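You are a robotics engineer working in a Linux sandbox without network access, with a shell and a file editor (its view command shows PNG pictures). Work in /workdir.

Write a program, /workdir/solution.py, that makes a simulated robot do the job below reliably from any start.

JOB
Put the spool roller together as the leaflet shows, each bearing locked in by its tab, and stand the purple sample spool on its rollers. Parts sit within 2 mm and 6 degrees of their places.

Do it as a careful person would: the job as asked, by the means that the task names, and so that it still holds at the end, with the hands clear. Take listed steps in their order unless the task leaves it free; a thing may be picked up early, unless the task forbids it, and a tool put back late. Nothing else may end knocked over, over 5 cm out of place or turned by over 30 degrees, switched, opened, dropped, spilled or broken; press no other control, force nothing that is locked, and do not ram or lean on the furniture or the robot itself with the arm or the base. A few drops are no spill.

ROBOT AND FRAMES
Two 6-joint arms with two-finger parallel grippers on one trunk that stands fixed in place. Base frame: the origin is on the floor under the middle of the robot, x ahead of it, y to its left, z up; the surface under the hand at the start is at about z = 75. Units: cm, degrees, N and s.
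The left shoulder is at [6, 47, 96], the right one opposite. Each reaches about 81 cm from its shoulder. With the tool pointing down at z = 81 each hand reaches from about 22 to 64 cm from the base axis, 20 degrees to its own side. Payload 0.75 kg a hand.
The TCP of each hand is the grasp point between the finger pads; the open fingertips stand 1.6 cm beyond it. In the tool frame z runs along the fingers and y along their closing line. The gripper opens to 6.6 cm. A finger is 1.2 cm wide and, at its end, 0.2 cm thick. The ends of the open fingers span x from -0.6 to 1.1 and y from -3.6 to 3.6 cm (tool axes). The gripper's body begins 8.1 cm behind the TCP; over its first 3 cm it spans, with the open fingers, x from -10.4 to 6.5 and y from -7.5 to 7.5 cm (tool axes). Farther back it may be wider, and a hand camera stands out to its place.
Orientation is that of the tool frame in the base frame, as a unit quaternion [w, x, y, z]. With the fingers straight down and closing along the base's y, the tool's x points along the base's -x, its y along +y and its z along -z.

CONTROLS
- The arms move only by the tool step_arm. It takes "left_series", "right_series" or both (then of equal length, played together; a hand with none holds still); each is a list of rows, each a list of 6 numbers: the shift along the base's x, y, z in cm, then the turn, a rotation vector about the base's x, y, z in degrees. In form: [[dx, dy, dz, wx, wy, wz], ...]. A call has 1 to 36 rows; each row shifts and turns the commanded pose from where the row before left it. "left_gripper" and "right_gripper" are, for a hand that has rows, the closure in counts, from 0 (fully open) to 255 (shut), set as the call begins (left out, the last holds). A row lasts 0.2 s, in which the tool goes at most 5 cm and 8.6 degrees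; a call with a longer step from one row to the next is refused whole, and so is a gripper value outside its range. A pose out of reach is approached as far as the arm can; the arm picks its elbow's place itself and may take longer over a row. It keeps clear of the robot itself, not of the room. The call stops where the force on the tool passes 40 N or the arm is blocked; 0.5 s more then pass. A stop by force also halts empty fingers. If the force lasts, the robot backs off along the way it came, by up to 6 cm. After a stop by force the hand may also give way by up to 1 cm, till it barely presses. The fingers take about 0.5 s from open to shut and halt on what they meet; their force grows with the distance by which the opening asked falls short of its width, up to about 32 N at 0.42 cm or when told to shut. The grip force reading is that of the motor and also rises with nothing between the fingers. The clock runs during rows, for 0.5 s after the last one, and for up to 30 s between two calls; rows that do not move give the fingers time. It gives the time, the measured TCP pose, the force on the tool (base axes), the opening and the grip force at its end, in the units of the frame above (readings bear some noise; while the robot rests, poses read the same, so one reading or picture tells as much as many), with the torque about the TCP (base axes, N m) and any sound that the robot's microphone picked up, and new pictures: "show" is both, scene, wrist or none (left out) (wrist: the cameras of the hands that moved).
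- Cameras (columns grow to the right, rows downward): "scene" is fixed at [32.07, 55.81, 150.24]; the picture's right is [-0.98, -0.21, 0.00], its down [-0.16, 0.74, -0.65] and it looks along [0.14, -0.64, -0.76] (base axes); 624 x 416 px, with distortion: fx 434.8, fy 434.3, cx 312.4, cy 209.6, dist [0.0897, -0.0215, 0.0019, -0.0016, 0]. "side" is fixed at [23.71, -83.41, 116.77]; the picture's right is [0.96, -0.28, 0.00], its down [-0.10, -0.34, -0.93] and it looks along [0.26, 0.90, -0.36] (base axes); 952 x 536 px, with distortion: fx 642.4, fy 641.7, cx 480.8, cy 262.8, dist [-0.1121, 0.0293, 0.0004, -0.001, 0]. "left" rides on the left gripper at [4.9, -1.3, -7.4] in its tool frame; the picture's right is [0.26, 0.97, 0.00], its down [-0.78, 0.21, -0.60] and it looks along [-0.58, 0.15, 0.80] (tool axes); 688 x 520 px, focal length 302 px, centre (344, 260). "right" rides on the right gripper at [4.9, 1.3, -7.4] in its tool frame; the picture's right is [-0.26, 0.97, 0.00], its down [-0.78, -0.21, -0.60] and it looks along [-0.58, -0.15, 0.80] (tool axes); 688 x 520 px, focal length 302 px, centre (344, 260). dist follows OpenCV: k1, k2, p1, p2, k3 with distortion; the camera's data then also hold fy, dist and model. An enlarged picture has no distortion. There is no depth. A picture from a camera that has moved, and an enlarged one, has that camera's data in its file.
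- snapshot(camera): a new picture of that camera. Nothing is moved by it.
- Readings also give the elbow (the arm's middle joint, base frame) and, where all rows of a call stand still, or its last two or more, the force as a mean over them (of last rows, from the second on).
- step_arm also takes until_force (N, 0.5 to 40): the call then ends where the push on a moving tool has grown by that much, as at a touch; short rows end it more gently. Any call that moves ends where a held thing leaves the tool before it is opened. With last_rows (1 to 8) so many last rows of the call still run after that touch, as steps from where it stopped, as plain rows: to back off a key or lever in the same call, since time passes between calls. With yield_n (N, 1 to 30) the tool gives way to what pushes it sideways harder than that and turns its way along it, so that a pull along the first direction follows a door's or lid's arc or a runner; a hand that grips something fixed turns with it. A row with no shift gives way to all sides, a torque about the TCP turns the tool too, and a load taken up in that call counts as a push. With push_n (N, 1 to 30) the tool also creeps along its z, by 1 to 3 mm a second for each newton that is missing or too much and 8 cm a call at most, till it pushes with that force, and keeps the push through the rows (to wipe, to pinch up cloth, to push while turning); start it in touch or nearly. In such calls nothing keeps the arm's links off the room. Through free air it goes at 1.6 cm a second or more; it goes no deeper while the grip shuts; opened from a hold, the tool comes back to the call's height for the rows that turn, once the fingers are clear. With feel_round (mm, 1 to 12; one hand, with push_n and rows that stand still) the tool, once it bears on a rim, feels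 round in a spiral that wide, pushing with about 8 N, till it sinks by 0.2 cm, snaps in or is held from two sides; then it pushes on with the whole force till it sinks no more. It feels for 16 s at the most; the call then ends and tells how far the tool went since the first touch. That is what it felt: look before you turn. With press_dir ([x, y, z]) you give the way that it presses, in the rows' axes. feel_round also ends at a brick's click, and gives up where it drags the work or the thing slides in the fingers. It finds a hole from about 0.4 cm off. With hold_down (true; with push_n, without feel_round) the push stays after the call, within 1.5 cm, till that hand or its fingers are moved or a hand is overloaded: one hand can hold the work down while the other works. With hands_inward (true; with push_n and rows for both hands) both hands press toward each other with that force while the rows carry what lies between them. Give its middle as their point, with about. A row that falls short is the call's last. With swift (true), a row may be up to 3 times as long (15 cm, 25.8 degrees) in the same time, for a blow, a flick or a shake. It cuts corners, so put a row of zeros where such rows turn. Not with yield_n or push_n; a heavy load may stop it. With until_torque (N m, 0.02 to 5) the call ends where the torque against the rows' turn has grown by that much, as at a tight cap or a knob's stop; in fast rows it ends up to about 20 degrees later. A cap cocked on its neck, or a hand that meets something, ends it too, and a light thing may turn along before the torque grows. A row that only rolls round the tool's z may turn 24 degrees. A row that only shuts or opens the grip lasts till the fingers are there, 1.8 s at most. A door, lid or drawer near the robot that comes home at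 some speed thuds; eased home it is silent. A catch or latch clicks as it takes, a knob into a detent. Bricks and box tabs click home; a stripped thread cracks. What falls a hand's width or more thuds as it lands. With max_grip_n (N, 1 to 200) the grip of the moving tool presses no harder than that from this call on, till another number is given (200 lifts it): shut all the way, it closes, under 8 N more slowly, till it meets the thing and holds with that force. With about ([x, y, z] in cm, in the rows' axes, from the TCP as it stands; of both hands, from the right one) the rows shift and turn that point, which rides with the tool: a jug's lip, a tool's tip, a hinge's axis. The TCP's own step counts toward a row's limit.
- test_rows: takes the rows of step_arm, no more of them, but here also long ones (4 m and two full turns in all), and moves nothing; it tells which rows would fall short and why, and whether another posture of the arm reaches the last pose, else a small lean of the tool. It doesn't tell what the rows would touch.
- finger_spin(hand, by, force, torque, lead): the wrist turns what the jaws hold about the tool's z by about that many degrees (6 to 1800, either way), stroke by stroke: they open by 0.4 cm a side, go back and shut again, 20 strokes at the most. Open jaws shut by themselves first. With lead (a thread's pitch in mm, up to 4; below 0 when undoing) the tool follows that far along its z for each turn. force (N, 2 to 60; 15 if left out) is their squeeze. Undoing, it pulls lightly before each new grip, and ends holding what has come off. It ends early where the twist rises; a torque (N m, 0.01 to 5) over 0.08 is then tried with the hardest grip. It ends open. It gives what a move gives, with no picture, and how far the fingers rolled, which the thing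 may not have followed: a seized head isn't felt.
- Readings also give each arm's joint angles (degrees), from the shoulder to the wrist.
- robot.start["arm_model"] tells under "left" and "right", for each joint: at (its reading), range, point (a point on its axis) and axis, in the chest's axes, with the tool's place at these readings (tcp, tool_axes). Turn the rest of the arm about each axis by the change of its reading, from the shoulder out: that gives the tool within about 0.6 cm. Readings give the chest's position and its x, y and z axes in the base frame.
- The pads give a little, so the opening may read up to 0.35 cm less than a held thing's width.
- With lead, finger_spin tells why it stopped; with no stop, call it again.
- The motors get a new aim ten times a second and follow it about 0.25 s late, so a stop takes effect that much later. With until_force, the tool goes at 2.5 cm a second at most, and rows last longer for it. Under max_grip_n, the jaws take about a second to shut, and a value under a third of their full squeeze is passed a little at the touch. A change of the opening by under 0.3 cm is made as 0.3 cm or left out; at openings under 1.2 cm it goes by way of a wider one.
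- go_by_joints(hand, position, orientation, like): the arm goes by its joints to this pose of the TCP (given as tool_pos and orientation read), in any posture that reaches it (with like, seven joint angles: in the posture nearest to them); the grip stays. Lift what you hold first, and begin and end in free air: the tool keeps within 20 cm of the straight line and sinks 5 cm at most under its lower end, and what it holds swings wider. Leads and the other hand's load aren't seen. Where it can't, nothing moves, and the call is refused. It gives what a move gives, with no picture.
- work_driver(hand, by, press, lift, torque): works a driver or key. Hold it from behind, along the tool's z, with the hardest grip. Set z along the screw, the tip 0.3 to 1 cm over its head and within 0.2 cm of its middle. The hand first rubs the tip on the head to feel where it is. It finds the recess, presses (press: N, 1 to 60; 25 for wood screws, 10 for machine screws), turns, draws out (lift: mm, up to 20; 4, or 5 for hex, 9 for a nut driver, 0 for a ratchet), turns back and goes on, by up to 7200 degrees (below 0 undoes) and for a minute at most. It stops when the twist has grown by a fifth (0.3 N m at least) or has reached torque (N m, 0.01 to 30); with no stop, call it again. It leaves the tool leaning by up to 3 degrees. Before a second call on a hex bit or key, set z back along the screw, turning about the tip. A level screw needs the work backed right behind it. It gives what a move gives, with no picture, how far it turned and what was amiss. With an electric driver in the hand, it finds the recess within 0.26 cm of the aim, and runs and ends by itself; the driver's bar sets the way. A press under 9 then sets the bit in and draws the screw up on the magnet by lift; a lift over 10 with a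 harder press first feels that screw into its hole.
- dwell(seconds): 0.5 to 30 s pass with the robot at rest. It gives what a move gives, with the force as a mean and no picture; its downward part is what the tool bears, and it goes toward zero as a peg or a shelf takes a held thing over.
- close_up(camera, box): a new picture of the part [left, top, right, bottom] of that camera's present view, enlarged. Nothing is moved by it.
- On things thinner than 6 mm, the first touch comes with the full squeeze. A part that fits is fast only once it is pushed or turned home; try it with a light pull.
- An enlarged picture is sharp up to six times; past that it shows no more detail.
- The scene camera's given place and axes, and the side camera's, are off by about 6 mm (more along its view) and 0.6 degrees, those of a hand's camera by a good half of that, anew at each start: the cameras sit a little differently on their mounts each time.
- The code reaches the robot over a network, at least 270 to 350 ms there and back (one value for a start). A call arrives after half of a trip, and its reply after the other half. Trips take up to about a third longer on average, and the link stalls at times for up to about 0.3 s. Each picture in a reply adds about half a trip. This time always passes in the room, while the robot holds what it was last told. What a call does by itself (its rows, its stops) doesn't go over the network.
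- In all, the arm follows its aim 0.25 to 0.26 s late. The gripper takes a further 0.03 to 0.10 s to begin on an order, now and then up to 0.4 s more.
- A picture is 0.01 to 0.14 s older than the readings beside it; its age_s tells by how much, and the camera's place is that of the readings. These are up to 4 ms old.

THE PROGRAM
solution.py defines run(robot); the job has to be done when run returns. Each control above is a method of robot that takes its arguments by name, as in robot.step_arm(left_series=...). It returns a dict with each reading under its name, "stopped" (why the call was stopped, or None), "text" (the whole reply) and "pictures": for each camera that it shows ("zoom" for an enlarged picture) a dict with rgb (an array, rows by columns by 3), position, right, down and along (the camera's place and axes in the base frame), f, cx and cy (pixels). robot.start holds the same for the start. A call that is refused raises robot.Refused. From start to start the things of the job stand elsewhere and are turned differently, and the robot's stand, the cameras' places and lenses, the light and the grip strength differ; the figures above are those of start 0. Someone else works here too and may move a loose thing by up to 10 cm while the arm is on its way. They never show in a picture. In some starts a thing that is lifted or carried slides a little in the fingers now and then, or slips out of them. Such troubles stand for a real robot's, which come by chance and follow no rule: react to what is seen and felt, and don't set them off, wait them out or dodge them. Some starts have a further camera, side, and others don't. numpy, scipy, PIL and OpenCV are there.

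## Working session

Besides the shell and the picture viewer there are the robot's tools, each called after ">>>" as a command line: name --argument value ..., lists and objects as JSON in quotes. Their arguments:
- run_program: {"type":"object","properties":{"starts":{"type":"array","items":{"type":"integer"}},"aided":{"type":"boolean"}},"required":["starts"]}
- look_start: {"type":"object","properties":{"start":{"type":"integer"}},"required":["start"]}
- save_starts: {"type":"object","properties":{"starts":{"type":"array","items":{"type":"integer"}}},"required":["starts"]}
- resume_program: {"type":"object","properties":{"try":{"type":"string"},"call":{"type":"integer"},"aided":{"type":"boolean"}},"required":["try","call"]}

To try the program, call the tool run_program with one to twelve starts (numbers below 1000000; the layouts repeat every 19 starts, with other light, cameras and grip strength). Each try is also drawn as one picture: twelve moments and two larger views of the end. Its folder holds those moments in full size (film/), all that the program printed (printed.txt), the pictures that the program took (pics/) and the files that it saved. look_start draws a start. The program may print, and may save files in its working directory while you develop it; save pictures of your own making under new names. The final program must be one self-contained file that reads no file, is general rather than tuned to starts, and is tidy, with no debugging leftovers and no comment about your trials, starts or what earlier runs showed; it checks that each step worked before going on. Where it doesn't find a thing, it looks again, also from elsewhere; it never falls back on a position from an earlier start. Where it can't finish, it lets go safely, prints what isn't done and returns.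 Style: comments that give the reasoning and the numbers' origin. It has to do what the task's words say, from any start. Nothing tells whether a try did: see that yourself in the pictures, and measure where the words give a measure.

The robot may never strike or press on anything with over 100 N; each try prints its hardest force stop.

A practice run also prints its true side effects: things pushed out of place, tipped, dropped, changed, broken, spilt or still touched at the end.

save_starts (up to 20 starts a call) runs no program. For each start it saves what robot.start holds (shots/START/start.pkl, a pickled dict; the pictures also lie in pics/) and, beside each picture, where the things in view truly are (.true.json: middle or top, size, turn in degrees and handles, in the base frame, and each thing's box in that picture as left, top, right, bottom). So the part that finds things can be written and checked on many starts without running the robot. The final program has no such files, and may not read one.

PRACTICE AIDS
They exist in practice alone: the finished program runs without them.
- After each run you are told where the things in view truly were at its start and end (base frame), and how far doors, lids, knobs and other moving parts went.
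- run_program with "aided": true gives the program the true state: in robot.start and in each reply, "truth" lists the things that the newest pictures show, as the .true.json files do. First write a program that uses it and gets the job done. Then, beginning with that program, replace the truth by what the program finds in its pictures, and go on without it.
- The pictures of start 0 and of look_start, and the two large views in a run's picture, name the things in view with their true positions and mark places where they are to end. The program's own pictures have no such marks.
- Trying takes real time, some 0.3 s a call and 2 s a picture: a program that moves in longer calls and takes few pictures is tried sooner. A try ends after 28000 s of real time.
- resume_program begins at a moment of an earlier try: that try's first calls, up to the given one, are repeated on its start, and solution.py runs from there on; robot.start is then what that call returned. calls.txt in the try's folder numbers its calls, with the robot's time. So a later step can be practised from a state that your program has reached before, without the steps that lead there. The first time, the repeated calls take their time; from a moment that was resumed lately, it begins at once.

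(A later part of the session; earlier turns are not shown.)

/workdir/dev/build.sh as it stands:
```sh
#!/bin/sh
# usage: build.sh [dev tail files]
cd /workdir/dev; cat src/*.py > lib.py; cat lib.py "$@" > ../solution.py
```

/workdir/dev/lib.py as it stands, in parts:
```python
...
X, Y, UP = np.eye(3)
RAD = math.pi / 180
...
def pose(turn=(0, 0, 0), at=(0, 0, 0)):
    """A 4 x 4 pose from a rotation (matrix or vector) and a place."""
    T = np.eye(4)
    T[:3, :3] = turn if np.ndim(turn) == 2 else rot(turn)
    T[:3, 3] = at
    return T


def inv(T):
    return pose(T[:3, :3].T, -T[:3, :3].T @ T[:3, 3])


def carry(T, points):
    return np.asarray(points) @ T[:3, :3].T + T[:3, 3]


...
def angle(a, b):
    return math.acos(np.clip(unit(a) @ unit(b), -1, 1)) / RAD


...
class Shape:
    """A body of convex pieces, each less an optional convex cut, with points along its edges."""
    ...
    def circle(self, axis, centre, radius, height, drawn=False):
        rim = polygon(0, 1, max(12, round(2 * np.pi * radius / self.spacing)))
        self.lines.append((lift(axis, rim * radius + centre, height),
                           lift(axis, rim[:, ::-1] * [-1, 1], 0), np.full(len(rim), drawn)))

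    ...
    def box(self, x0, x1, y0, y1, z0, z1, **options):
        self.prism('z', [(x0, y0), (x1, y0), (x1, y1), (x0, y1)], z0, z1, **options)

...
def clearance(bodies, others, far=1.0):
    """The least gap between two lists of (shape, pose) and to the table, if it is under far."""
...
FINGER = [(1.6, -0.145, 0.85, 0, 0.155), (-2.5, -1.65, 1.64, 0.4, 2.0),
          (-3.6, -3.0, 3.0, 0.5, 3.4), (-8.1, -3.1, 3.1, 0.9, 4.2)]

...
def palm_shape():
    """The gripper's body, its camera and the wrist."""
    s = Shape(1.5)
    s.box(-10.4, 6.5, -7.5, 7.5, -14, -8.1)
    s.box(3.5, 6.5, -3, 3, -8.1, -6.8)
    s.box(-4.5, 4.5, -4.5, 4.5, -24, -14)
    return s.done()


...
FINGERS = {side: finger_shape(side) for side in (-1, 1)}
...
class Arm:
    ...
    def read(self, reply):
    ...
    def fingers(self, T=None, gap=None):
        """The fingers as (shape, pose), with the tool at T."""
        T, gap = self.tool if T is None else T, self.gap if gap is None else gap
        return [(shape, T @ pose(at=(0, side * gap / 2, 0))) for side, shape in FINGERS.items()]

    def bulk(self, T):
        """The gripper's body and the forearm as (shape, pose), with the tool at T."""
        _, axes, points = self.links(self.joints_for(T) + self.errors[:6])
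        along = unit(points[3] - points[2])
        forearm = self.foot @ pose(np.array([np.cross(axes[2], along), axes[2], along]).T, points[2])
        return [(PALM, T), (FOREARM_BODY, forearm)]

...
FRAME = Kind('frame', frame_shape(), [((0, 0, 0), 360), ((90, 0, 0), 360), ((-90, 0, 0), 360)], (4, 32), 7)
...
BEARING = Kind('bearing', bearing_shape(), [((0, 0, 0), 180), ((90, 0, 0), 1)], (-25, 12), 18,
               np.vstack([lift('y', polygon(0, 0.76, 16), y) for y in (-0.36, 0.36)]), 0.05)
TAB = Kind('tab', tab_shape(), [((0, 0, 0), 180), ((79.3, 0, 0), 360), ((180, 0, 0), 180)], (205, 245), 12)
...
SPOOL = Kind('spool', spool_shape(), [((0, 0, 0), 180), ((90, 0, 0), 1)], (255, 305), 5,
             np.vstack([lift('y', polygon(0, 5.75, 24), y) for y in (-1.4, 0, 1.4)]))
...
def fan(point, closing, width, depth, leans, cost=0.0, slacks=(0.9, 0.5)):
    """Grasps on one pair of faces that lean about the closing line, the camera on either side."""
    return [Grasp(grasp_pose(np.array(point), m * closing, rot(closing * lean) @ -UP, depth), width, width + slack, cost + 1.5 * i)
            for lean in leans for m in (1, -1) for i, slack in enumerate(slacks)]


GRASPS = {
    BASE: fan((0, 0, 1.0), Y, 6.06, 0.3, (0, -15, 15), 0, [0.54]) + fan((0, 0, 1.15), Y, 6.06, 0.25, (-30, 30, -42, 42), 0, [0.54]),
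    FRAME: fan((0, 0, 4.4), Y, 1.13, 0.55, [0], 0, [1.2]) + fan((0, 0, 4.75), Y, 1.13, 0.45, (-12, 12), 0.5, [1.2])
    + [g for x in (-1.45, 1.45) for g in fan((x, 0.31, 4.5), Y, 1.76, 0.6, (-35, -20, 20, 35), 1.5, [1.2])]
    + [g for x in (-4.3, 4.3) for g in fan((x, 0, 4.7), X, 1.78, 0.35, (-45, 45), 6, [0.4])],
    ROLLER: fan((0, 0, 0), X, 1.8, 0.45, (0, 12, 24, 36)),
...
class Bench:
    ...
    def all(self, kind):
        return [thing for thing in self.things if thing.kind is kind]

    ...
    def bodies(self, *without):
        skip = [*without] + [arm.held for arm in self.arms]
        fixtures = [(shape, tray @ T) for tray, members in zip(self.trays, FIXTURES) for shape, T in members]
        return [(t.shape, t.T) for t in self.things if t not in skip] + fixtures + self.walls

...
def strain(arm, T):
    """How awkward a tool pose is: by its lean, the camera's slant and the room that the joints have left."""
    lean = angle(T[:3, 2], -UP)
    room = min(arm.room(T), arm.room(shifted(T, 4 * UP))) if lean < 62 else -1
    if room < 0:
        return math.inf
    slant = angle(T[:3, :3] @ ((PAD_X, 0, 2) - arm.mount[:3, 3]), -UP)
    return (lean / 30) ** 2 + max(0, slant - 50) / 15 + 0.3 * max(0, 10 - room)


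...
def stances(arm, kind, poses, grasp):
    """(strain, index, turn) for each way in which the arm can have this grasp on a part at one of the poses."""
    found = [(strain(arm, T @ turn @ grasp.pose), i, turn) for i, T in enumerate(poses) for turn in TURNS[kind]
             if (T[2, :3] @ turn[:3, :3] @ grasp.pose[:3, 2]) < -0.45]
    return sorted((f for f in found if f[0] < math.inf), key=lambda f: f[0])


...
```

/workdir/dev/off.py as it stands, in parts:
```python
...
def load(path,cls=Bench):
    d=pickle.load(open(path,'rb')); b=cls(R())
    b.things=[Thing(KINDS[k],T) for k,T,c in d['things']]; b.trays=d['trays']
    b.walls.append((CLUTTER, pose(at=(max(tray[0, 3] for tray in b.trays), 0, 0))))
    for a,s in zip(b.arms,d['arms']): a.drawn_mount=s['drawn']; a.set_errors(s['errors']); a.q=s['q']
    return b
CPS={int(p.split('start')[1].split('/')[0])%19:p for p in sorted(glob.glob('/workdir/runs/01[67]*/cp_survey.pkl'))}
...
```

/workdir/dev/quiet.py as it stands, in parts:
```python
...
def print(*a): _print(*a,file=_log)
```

View /tmp/m.png

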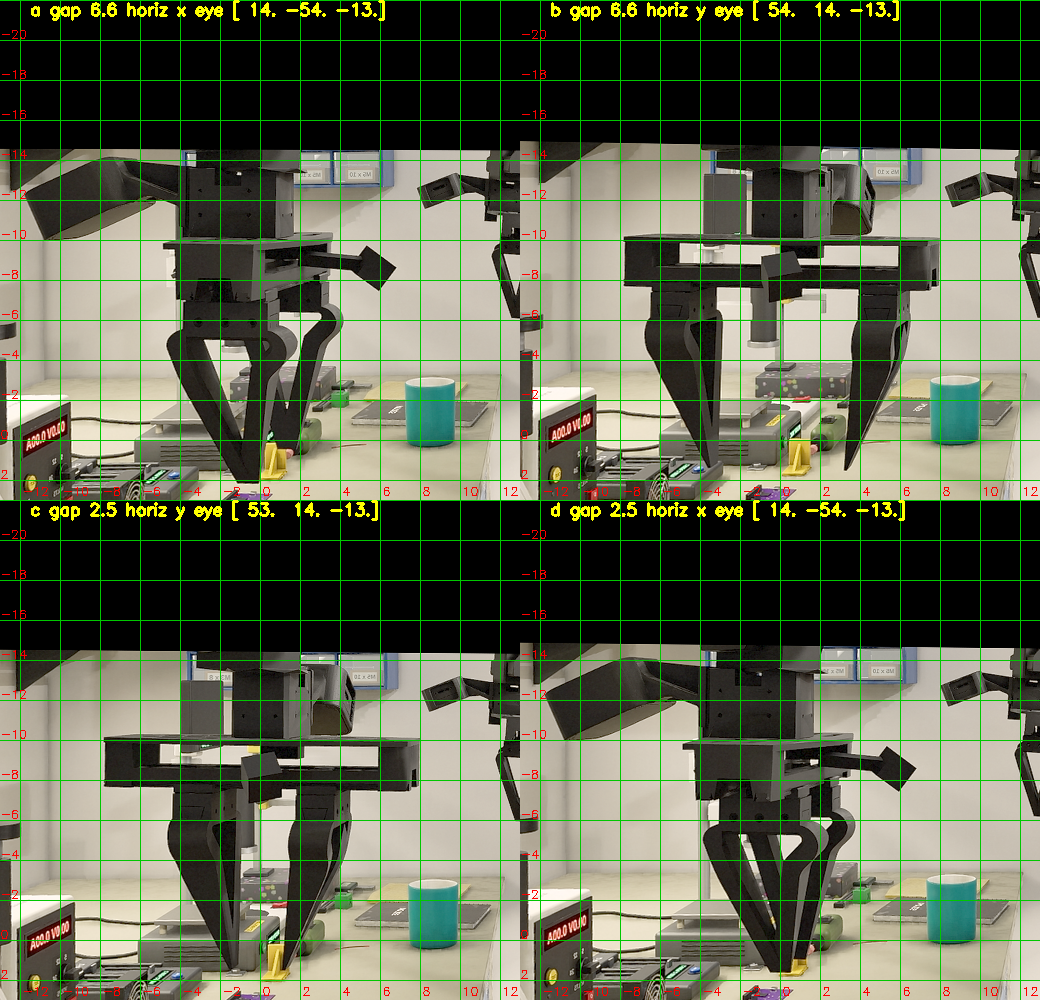

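```bash
cd /workdir/dev; python3 - <<'E'
def sub(p,a,b):
    s=open(p).read(); assert s.count(a)==1,(p,a); open(p,'w').write(s.replace(a,b))
sub('src/20_shapes.py','''    s = Shape(1.5)
    s.box(-10.4, 6.5, -7.5, 7.5, -14, -8.1)
    s.box(3.5, 6.5, -3, 3, -8.1, -6.8)
    s.box(-4.5, 4.5, -4.5, 4.5, -24, -14)
''','''    s = Shape(0.8)
    s.box(-2.4, 2.4, -7.6, 7.6, -10.4, -7.7)
    s.box(2.4, 6.6, -2.5, 2.5, -9.9, -7.1)
    s.box(-10.8, 3, -2.7, 2.7, -14.4, -9.9)
    s.box(-4, 4, -4, 4, -24, -14.4)
''')
sub('src/20_shapes.py',"(-3.6, -3.0, 3.0, 0.5, 3.4), (-8.1, -3.1, 3.1, 0.9, 4.2)","(-3.6, -2.6, 2.6, 0.5, 3.1), (-8.1, -2.7, 2.7, 0.9, 3.6)")
sub('src/80_plan.py',"return (lean / 30) ** 2 + max(0, slant - 50) / 15 + 0.3 * max(0, 10 - room)",
 "return (lean / 30) ** 2 + max(0, slant - 50) / 15 + 0.3 * max(0, 10 - room) - 0.02 * arm.side * T[1, 3] + 1")
E
./build.sh; cat > /tmp/b.py <<'E'
import sys; sys.path.insert(0,'/workdir/dev')
from lib import *
W=pose(at=(0,0,100))
for y in (1.4,1.5):
  for py in (.4,.5):
    for d in (.35,.2):
      print(y,py,d,[(lean,[round(float(clearance([(s,W@pose(at=(3,y,3.4))@g.pose@pose(at=(0,side*g.gap/2,0))) for side,s in FINGERS.items()],[(FRAME.shape,W)],.6)),2) for g in fan((0,py,0),X,2.2,d,[-lean])[::2]]) for lean in (10,17,25,33,45,55)])
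E
python3 /tmp/b.py; python3 off.py
```

```text
1.4 0.4 0.35 [(10, [-0.2, 0.03]), (17, [-0.06, 0.03]), (25, [0.01, 0.01]), (33, [0.01, 0.0]), (45, [-0.0, 0.0]), (55, [-0.01, -0.01])]
1.4 0.4 0.2 [(10, [-0.19, 0.06]), (17, [-0.01, 0.07]), (25, [0.08, 0.07]), (33, [0.09, 0.08]), (45, [0.11, 0.11]), (55, [0.07, 0.08])]
1.4 0.5 0.35 [(10, [-0.14, 0.13]), (17, [0.04, 0.13]), (25, [0.11, 0.11]), (33, [0.11, 0.1]), (45, [0.05, 0.05]), (55, [-0.01, -0.01])]
1.4 0.5 0.2 [(10, [-0.1, 0.16]), (17, [0.09, 0.17]), (25, [0.18, 0.17]), (33, [0.19, 0.18]), (45, [0.18, 0.17]), (55, [0.09, 0.08])]
1.5 0.4 0.35 [(10, [-0.14, 0.13]), (17, [0.04, 0.13]), (25, [0.11, 0.11]), (33, [0.11, 0.1]), (45, [0.05, 0.05]), (55, [-0.01, -0.01])]
1.5 0.4 0.2 [(10, [-0.1, 0.16]), (17, [0.09, 0.17]), (25, [0.18, 0.17]), (33, [0.19, 0.18]), (45, [0.18, 0.17]), (55, [0.09, 0.08])]
1.5 0.5 0.35 [(10, [-0.07, 0.22]), (17, [0.13, 0.21]), (25, [0.2, 0.2]), (33, [0.19, 0.19]), (45, [0.1, 0.1]), (55, [0.05, 0.05])]
1.5 0.5 0.2 [(10, [-0.01, 0.25]), (17, [0.19, 0.27]), (25, [0.27, 0.26]), (33, [0.28, 0.28]), (45, [0.2, 0.2]), (55, [0.16, 0.16])]
0 base [53.3 -4.4] 11 -> [43.7 -2.6] ('right', np.float64(3.9), 30)
    frR1.5(0/0) frL2.6(11/12) roR1.6(11/12) roL2.6(12/16) beR4.4(15/17) beL4.5(14/17) beR4.3(17/17) beL4.5(15/17) taL1.5(1/0) taL2.0(14/15) ta:NONE ta:NONE guL2.0(14/15) spR1.7(15/15) 4s
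1 base [54.6  7. ] 169 -> [41.3  4.9] ('left', np.float64(3.3), 15)
    frL1.4(0/0) frR2.7(11/12) roL1.3(0/0) roR2.1(11/12) beL4.1(16/17) beR4.6(17/17) beL4.1(15/17) beR4.7(17/17) taL1.2(2/0) taL1.2(2/0) taR1.6(0/0) ta:NONE guL1.6(14/15) spR7.5(30/30) 3s
2 base [62.8 -7.5] 16 -> [46.1 -6.1] ('right', np.float64(6.5), 30)
    frR1.3(0/0) frL4.8(20/20) roR1.2(0/0) roL5.9(24/26) beR4.1(17/17) beL4.6(16/17) beR4.7(17/17) beL6.4(25/25) taR1.1(1/0) taL2.1(13/15) taL3.6(29/30) ta:NONE guL3.2(15/15) spR1.5(15/15) 3s
3 base [35.9 -4.4] 1 -> [34.  -3.5] ('right', np.float64(1.8), 0)
    frR1.5(0/0) frL1.8(0/0) roR1.4(0/0) roL1.9(0/12) beR4.3(17/17) beL4.6(16/17) beR4.3(18/17) beL4.6(16/17) taR1.2(2/0) taL1.6(0/0) taL1.6(2/0) ta:NONE guL1.5(0/0) spR1.1(0/0) 4s
4 base [45.1 -7.1] 171 -> [42.5 -7.6] ('right', np.float64(1.7), 0)
    frR1.3(0/0) frL4.6(20/20) roR2.0(12/0) roL2.8(12/26) beR4.0(17/17) beL5.4(16/17) beR4.1(17/17) beL4.7(17/17) taL2.2(14/15) taL3.7(29/30) taR6.6(19/60) ta:NONE gu:NONE spR0.9(0/0) 3s
6 base [52.5 -3.9] -92 -> [42.9 -3.3] ('right', np.float64(5.0), 30)
    frR1.5(0/0) frL2.6(11/12) roR1.4(0/0) roL2.7(12/26) beR4.3(17/17) beL4.5(14/17) beL4.5(15/17) be:NONE taR1.3(3/0) taL1.6(0/0) taL2.1(15/15) ta:NONE guL8.5(30/30) spR1.6(15/15) 3s
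7 base [49.7 -4.7] 162 -> [47.9 -2.9] ('right', np.float64(4.0), 15)
    frR2.1(0/0) frL4.2(19/20) roR1.5(0/12) roL4.2(12/26) beR4.3(17/17) beL5.6(25/25) beL4.5(13/17) beR4.5(20/17) taR1.3(0/0) taL1.9(11/15) taL3.5(29/30) ta:NONE gu:NONE spR5.5(30/30) 3s
8 base [43.  -0.6] -3 -> [34.  0.] ('right', np.float64(2.6), 15)
    frR1.7(0/0) frL1.7(0/0) roR1.5(0/0) roL1.6(0/0) beL4.4(16/17) beR4.5(19/17) beL4.4(16/17) beR4.8(21/17) taR1.4(2/0) taL1.5(2/0) taL1.5(2/0) taR7.9(38/40) guL1.3(0/0) spR1.4(0/0) 3s
11 base [55.8  5.8] -73 -> [42.1  4. ] ('left', np.float64(5.1), 30)
    frL1.5(0/0) frR2.7(11/12) roL1.3(0/0) roR2.7(12/26) beL4.2(15/17) beR4.6(16/17) beL4.2(16/17) beR5.0(21/17) taL1.2(1/0) taL1.2(2/0) taR1.6(2/0) taR5.6(28/50) guL1.1(1/0) spR5.8(30/30) 3s
12 base [ 36.3 -10.7] -10 -> [34.  -8.5] ('right', np.float64(1.6), 0)
    frR1.3(0/0) frR2.0(0/0) roR1.2(0/0) roL2.4(11/16) beL4.7(16/17) beR4.8(16/17) beL4.8(17/17) beR5.3(20/17) taL1.8(0/0) taL2.3(15/15) taR5.1(28/50) taR5.2(28/50) guL2.2(14/15) spR0.9(0/0) 4s
13 base [50.8 -0.1] -5 -> [43.7  0. ] ('left', np.float64(5.3), 30)
    frR1.7(0/0) frL1.7(0/0) roR1.6(0/12) roL2.0(12/16) beL4.4(16/17) beR4.4(16/17) beL4.4(16/17) beR4.4(16/17) taR1.4(1/0) taL1.4(1/0) taL1.9(13/15) ta:NONE guL1.3(1/0) spR5.6(30/30) 3s
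14 base [ 47.7 -10.7] 3 -> [42.8 -7.1] ('right', np.float64(1.6), 0)
    frR1.3(0/0) frL4.3(19/20) roR1.2(0/0) roL4.7(24/26) beR4.2(19/17) beL4.7(15/17) beR4.2(19/17) beL5.3(18/17) taR1.1(0/0) taL2.2(14/15) taL3.7(29/30) ta:NONE guL2.3(14/15) spR1.0(0/0) 3s
15 base [43.1 -9.6] 1 -> [34.  -8.1] ('right', np.float64(1.7), 0)
    frR1.3(0/0) frR2.8(12/12) roR1.2(0/0) roL2.4(12/16) beR4.1(17/17) beL4.7(15/17) beL4.7(16/17) beR4.8(16/17) taR1.1(0/0) taL1.8(0/0) taL2.2(12/15) ta:NONE guL2.2(14/15) spR0.9(0/0) 3s
16 base [56.6 -4.4] 4 -> [44.7 -3.6] ('right', np.float64(5.5), 30)
    frR1.5(0/0) frL3.7(11/12) roR1.4(0/0) roL3.1(11/26) beR4.3(17/17) beL4.6(17/17) beR4.3(17/17) beL4.6(17/17) taR1.3(2/0) taL1.9(10/15) taL3.5(14/15) taR5.3(28/50) guL2.0(14/15) spR1.6(15/15) 3s
```

```bash
cd /workdir/dev; cat > /tmp/c.py <<'E'
import sys; sys.path.insert(0,'/workdir/dev')
from off import *
ims=[]
for l in sorted(CPS):
    b=load(CPS[l]); tray=b.trays[1]; s=13
    im=np.full((300,290,3),255,np.uint8)
    for sh,T in b.bodies():
        P=carry(inv(tray)@T,sh.skin)
        for p in P: 
            if abs(p[0])<12: cv2.circle(im,(int(145+p[0]*s),int(300-(p[1]-2)*s)),1,(255,0,0) if sh is TAB.shape else (0,0,255) if sh is BEARING.shape else (120,120,120),-1)
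    cv2.putText(im,str(l),(3,295),0,.7,(0,128,0),2); ims.append(im)
    arm=b.right
    for th in b.all(TAB):
        if th.T[2,2]>.7: continue
        others=[(t.shape,t.T) for t in b.things if t is not th and (t.kind is SPOOL or (t.kind is TAB and t.T[2,2]<.7))]+b.bodies(*b.things)
        res={}
        for g in GRASPS[TAB]:
            for c,i,turn in stances(arm,TAB,[th.T],g):
                T=th.T@turn@g.pose; k=(round(angle(g.pose[:3,2],-UP)),'+' if T[2,0]>0 else '-')
                v=(round(float(clearance(arm.fingers(T,g.gap),others,.5)),2),round(float(clearance(arm.bulk(T),others,2)),1),round(float(c),1))
                res[k]=max(res.get(k,(-9,)),v)
        sp=b.all(SPOOL)[0]; head=carry(inv(sp.T)@th.T,(0,0,3)); d=(inv(tray)@th.T)[:3,2]
        print(l,'head from spool',head[:2],'dir (0=to spool)',round(math.atan2(d[0],d[1])/RAD),{f'{k[0]}{k[1]}':v for k,v in res.items() if v[0]>0 and v[1]>0})
cv2.imwrite('/tmp/m.png',np.vstack([np.hstack((ims+[ims[0]*0])[i:i+5]) for i in range(0,15,5)]))
E
python3 /tmp/c.py
```

```text
0 head from spool [-2.6  6.7] dir (0=to spool) -125 {}
0 head from spool [1.7 6.4] dir (0=to spool) -83 {}
1 head from spool [2.4 6. ] dir (0=to spool) -65 {}
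2 head from spool [-0.6  5. ] dir (0=to spool) -66 {}
3 head from spool [4.2 5.3] dir (0=to spool) -64 {}
4 head from spool [-5.4  6.2] dir (0=to spool) -30 {'90-': (0.32, 0.3, 0.4), '105+': (0.35, 0.9, 1.0), '105-': (0.35, 2.0, 1.2), '120+': (0.28, 0.8, 2.2), '120-': (0.28, 1.5, 3.3)}
4 head from spool [-1.9  7.7] dir (0=to spool) 135 {'30-': (0.07, 0.5, 4.6), '40-': (0.11, 1.8, 2.9), '40+': (0.08, 1.4, 2.0), '50-': (0.2, 2.0, 1.5), '50+': (0.14, 2.0, 1.2), '60-': (0.29, 0.9, 0.6), '60+': (0.27, 1.2, 0.7)}
6 head from spool [ 2.4 -6.7] dir (0=to spool) -14 {'105+': (0.32, 1.0, 1.1), '105-': (0.32, 1.8, 1.2), '120+': (0.25, 0.8, 2.2), '120-': (0.25, 1.9, 3.3)}
7 head from spool [2.6 8.9] dir (0=to spool) -29 {'105+': (0.08, 0.3, 0.4)}
8 head from spool [-4.   6.8] dir (0=to spool) 110 {'40-': (0.24, 1.1, 2.9), '40+': (0.24, 0.5, 2.1), '50-': (0.05, 1.5, 1.8), '50+': (0.27, 1.2, 1.6)}
11 head from spool [-3.4  7.5] dir (0=to spool) 129 {'30-': (0.21, 0.6, 4.8), '30+': (0.21, 0.2, 3.2), '40-': (0.25, 1.9, 3.2), '40+': (0.25, 2.0, 2.2), '50-': (0.29, 2.0, 1.7), '50+': (0.3, 1.7, 1.5), '60-': (0.36, 1.1, 0.9), '60+': (0.36, 1.0, 1.0)}
12 head from spool [-5.9  7.3] dir (0=to spool) 160 {'30-': (0.22, 0.6, 6.3), '40-': (0.25, 1.9, 3.1), '40+': (0.25, 1.3, 1.9), '50-': (0.3, 2.0, 1.5), '50+': (0.3, 2.0, 1.2), '60-': (0.36, 1.5, 0.6), '60+': (0.36, 1.4, 0.6)}
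12 head from spool [2.  6.4] dir (0=to spool) 153 {'30-': (0.2, 0.9, 4.6), '40-': (0.23, 2.0, 3.0), '40+': (0.24, 1.2, 1.9), '50-': (0.28, 1.4, 1.6), '50+': (0.28, 1.7, 1.2), '60-': (0.34, 0.5, 0.6), '60+': (0.34, 0.2, 0.6)}
13 head from spool [-4.1  8.5] dir (0=to spool) 87 {}
14 head from spool [-0.1  3.9] dir (0=to spool) 21 {'120+': (0.1, 1.1, 2.1), '120-': (0.09, 2.0, 3.2)}
15 head from spool [1.3 9. ] dir (0=to spool) 122 {}
16 head from spool [ 2.7 -7.5] dir (0=to spool) 174 {'30-': (0.24, 1.4, 4.7), '40-': (0.27, 2.0, 3.1), '40+': (0.28, 1.7, 2.0), '50-': (0.32, 2.0, 1.7), '50+': (0.32, 2.0, 1.3), '60-': (0.38, 1.2, 0.7), '60+': (0.39, 1.3, 0.8)}
```

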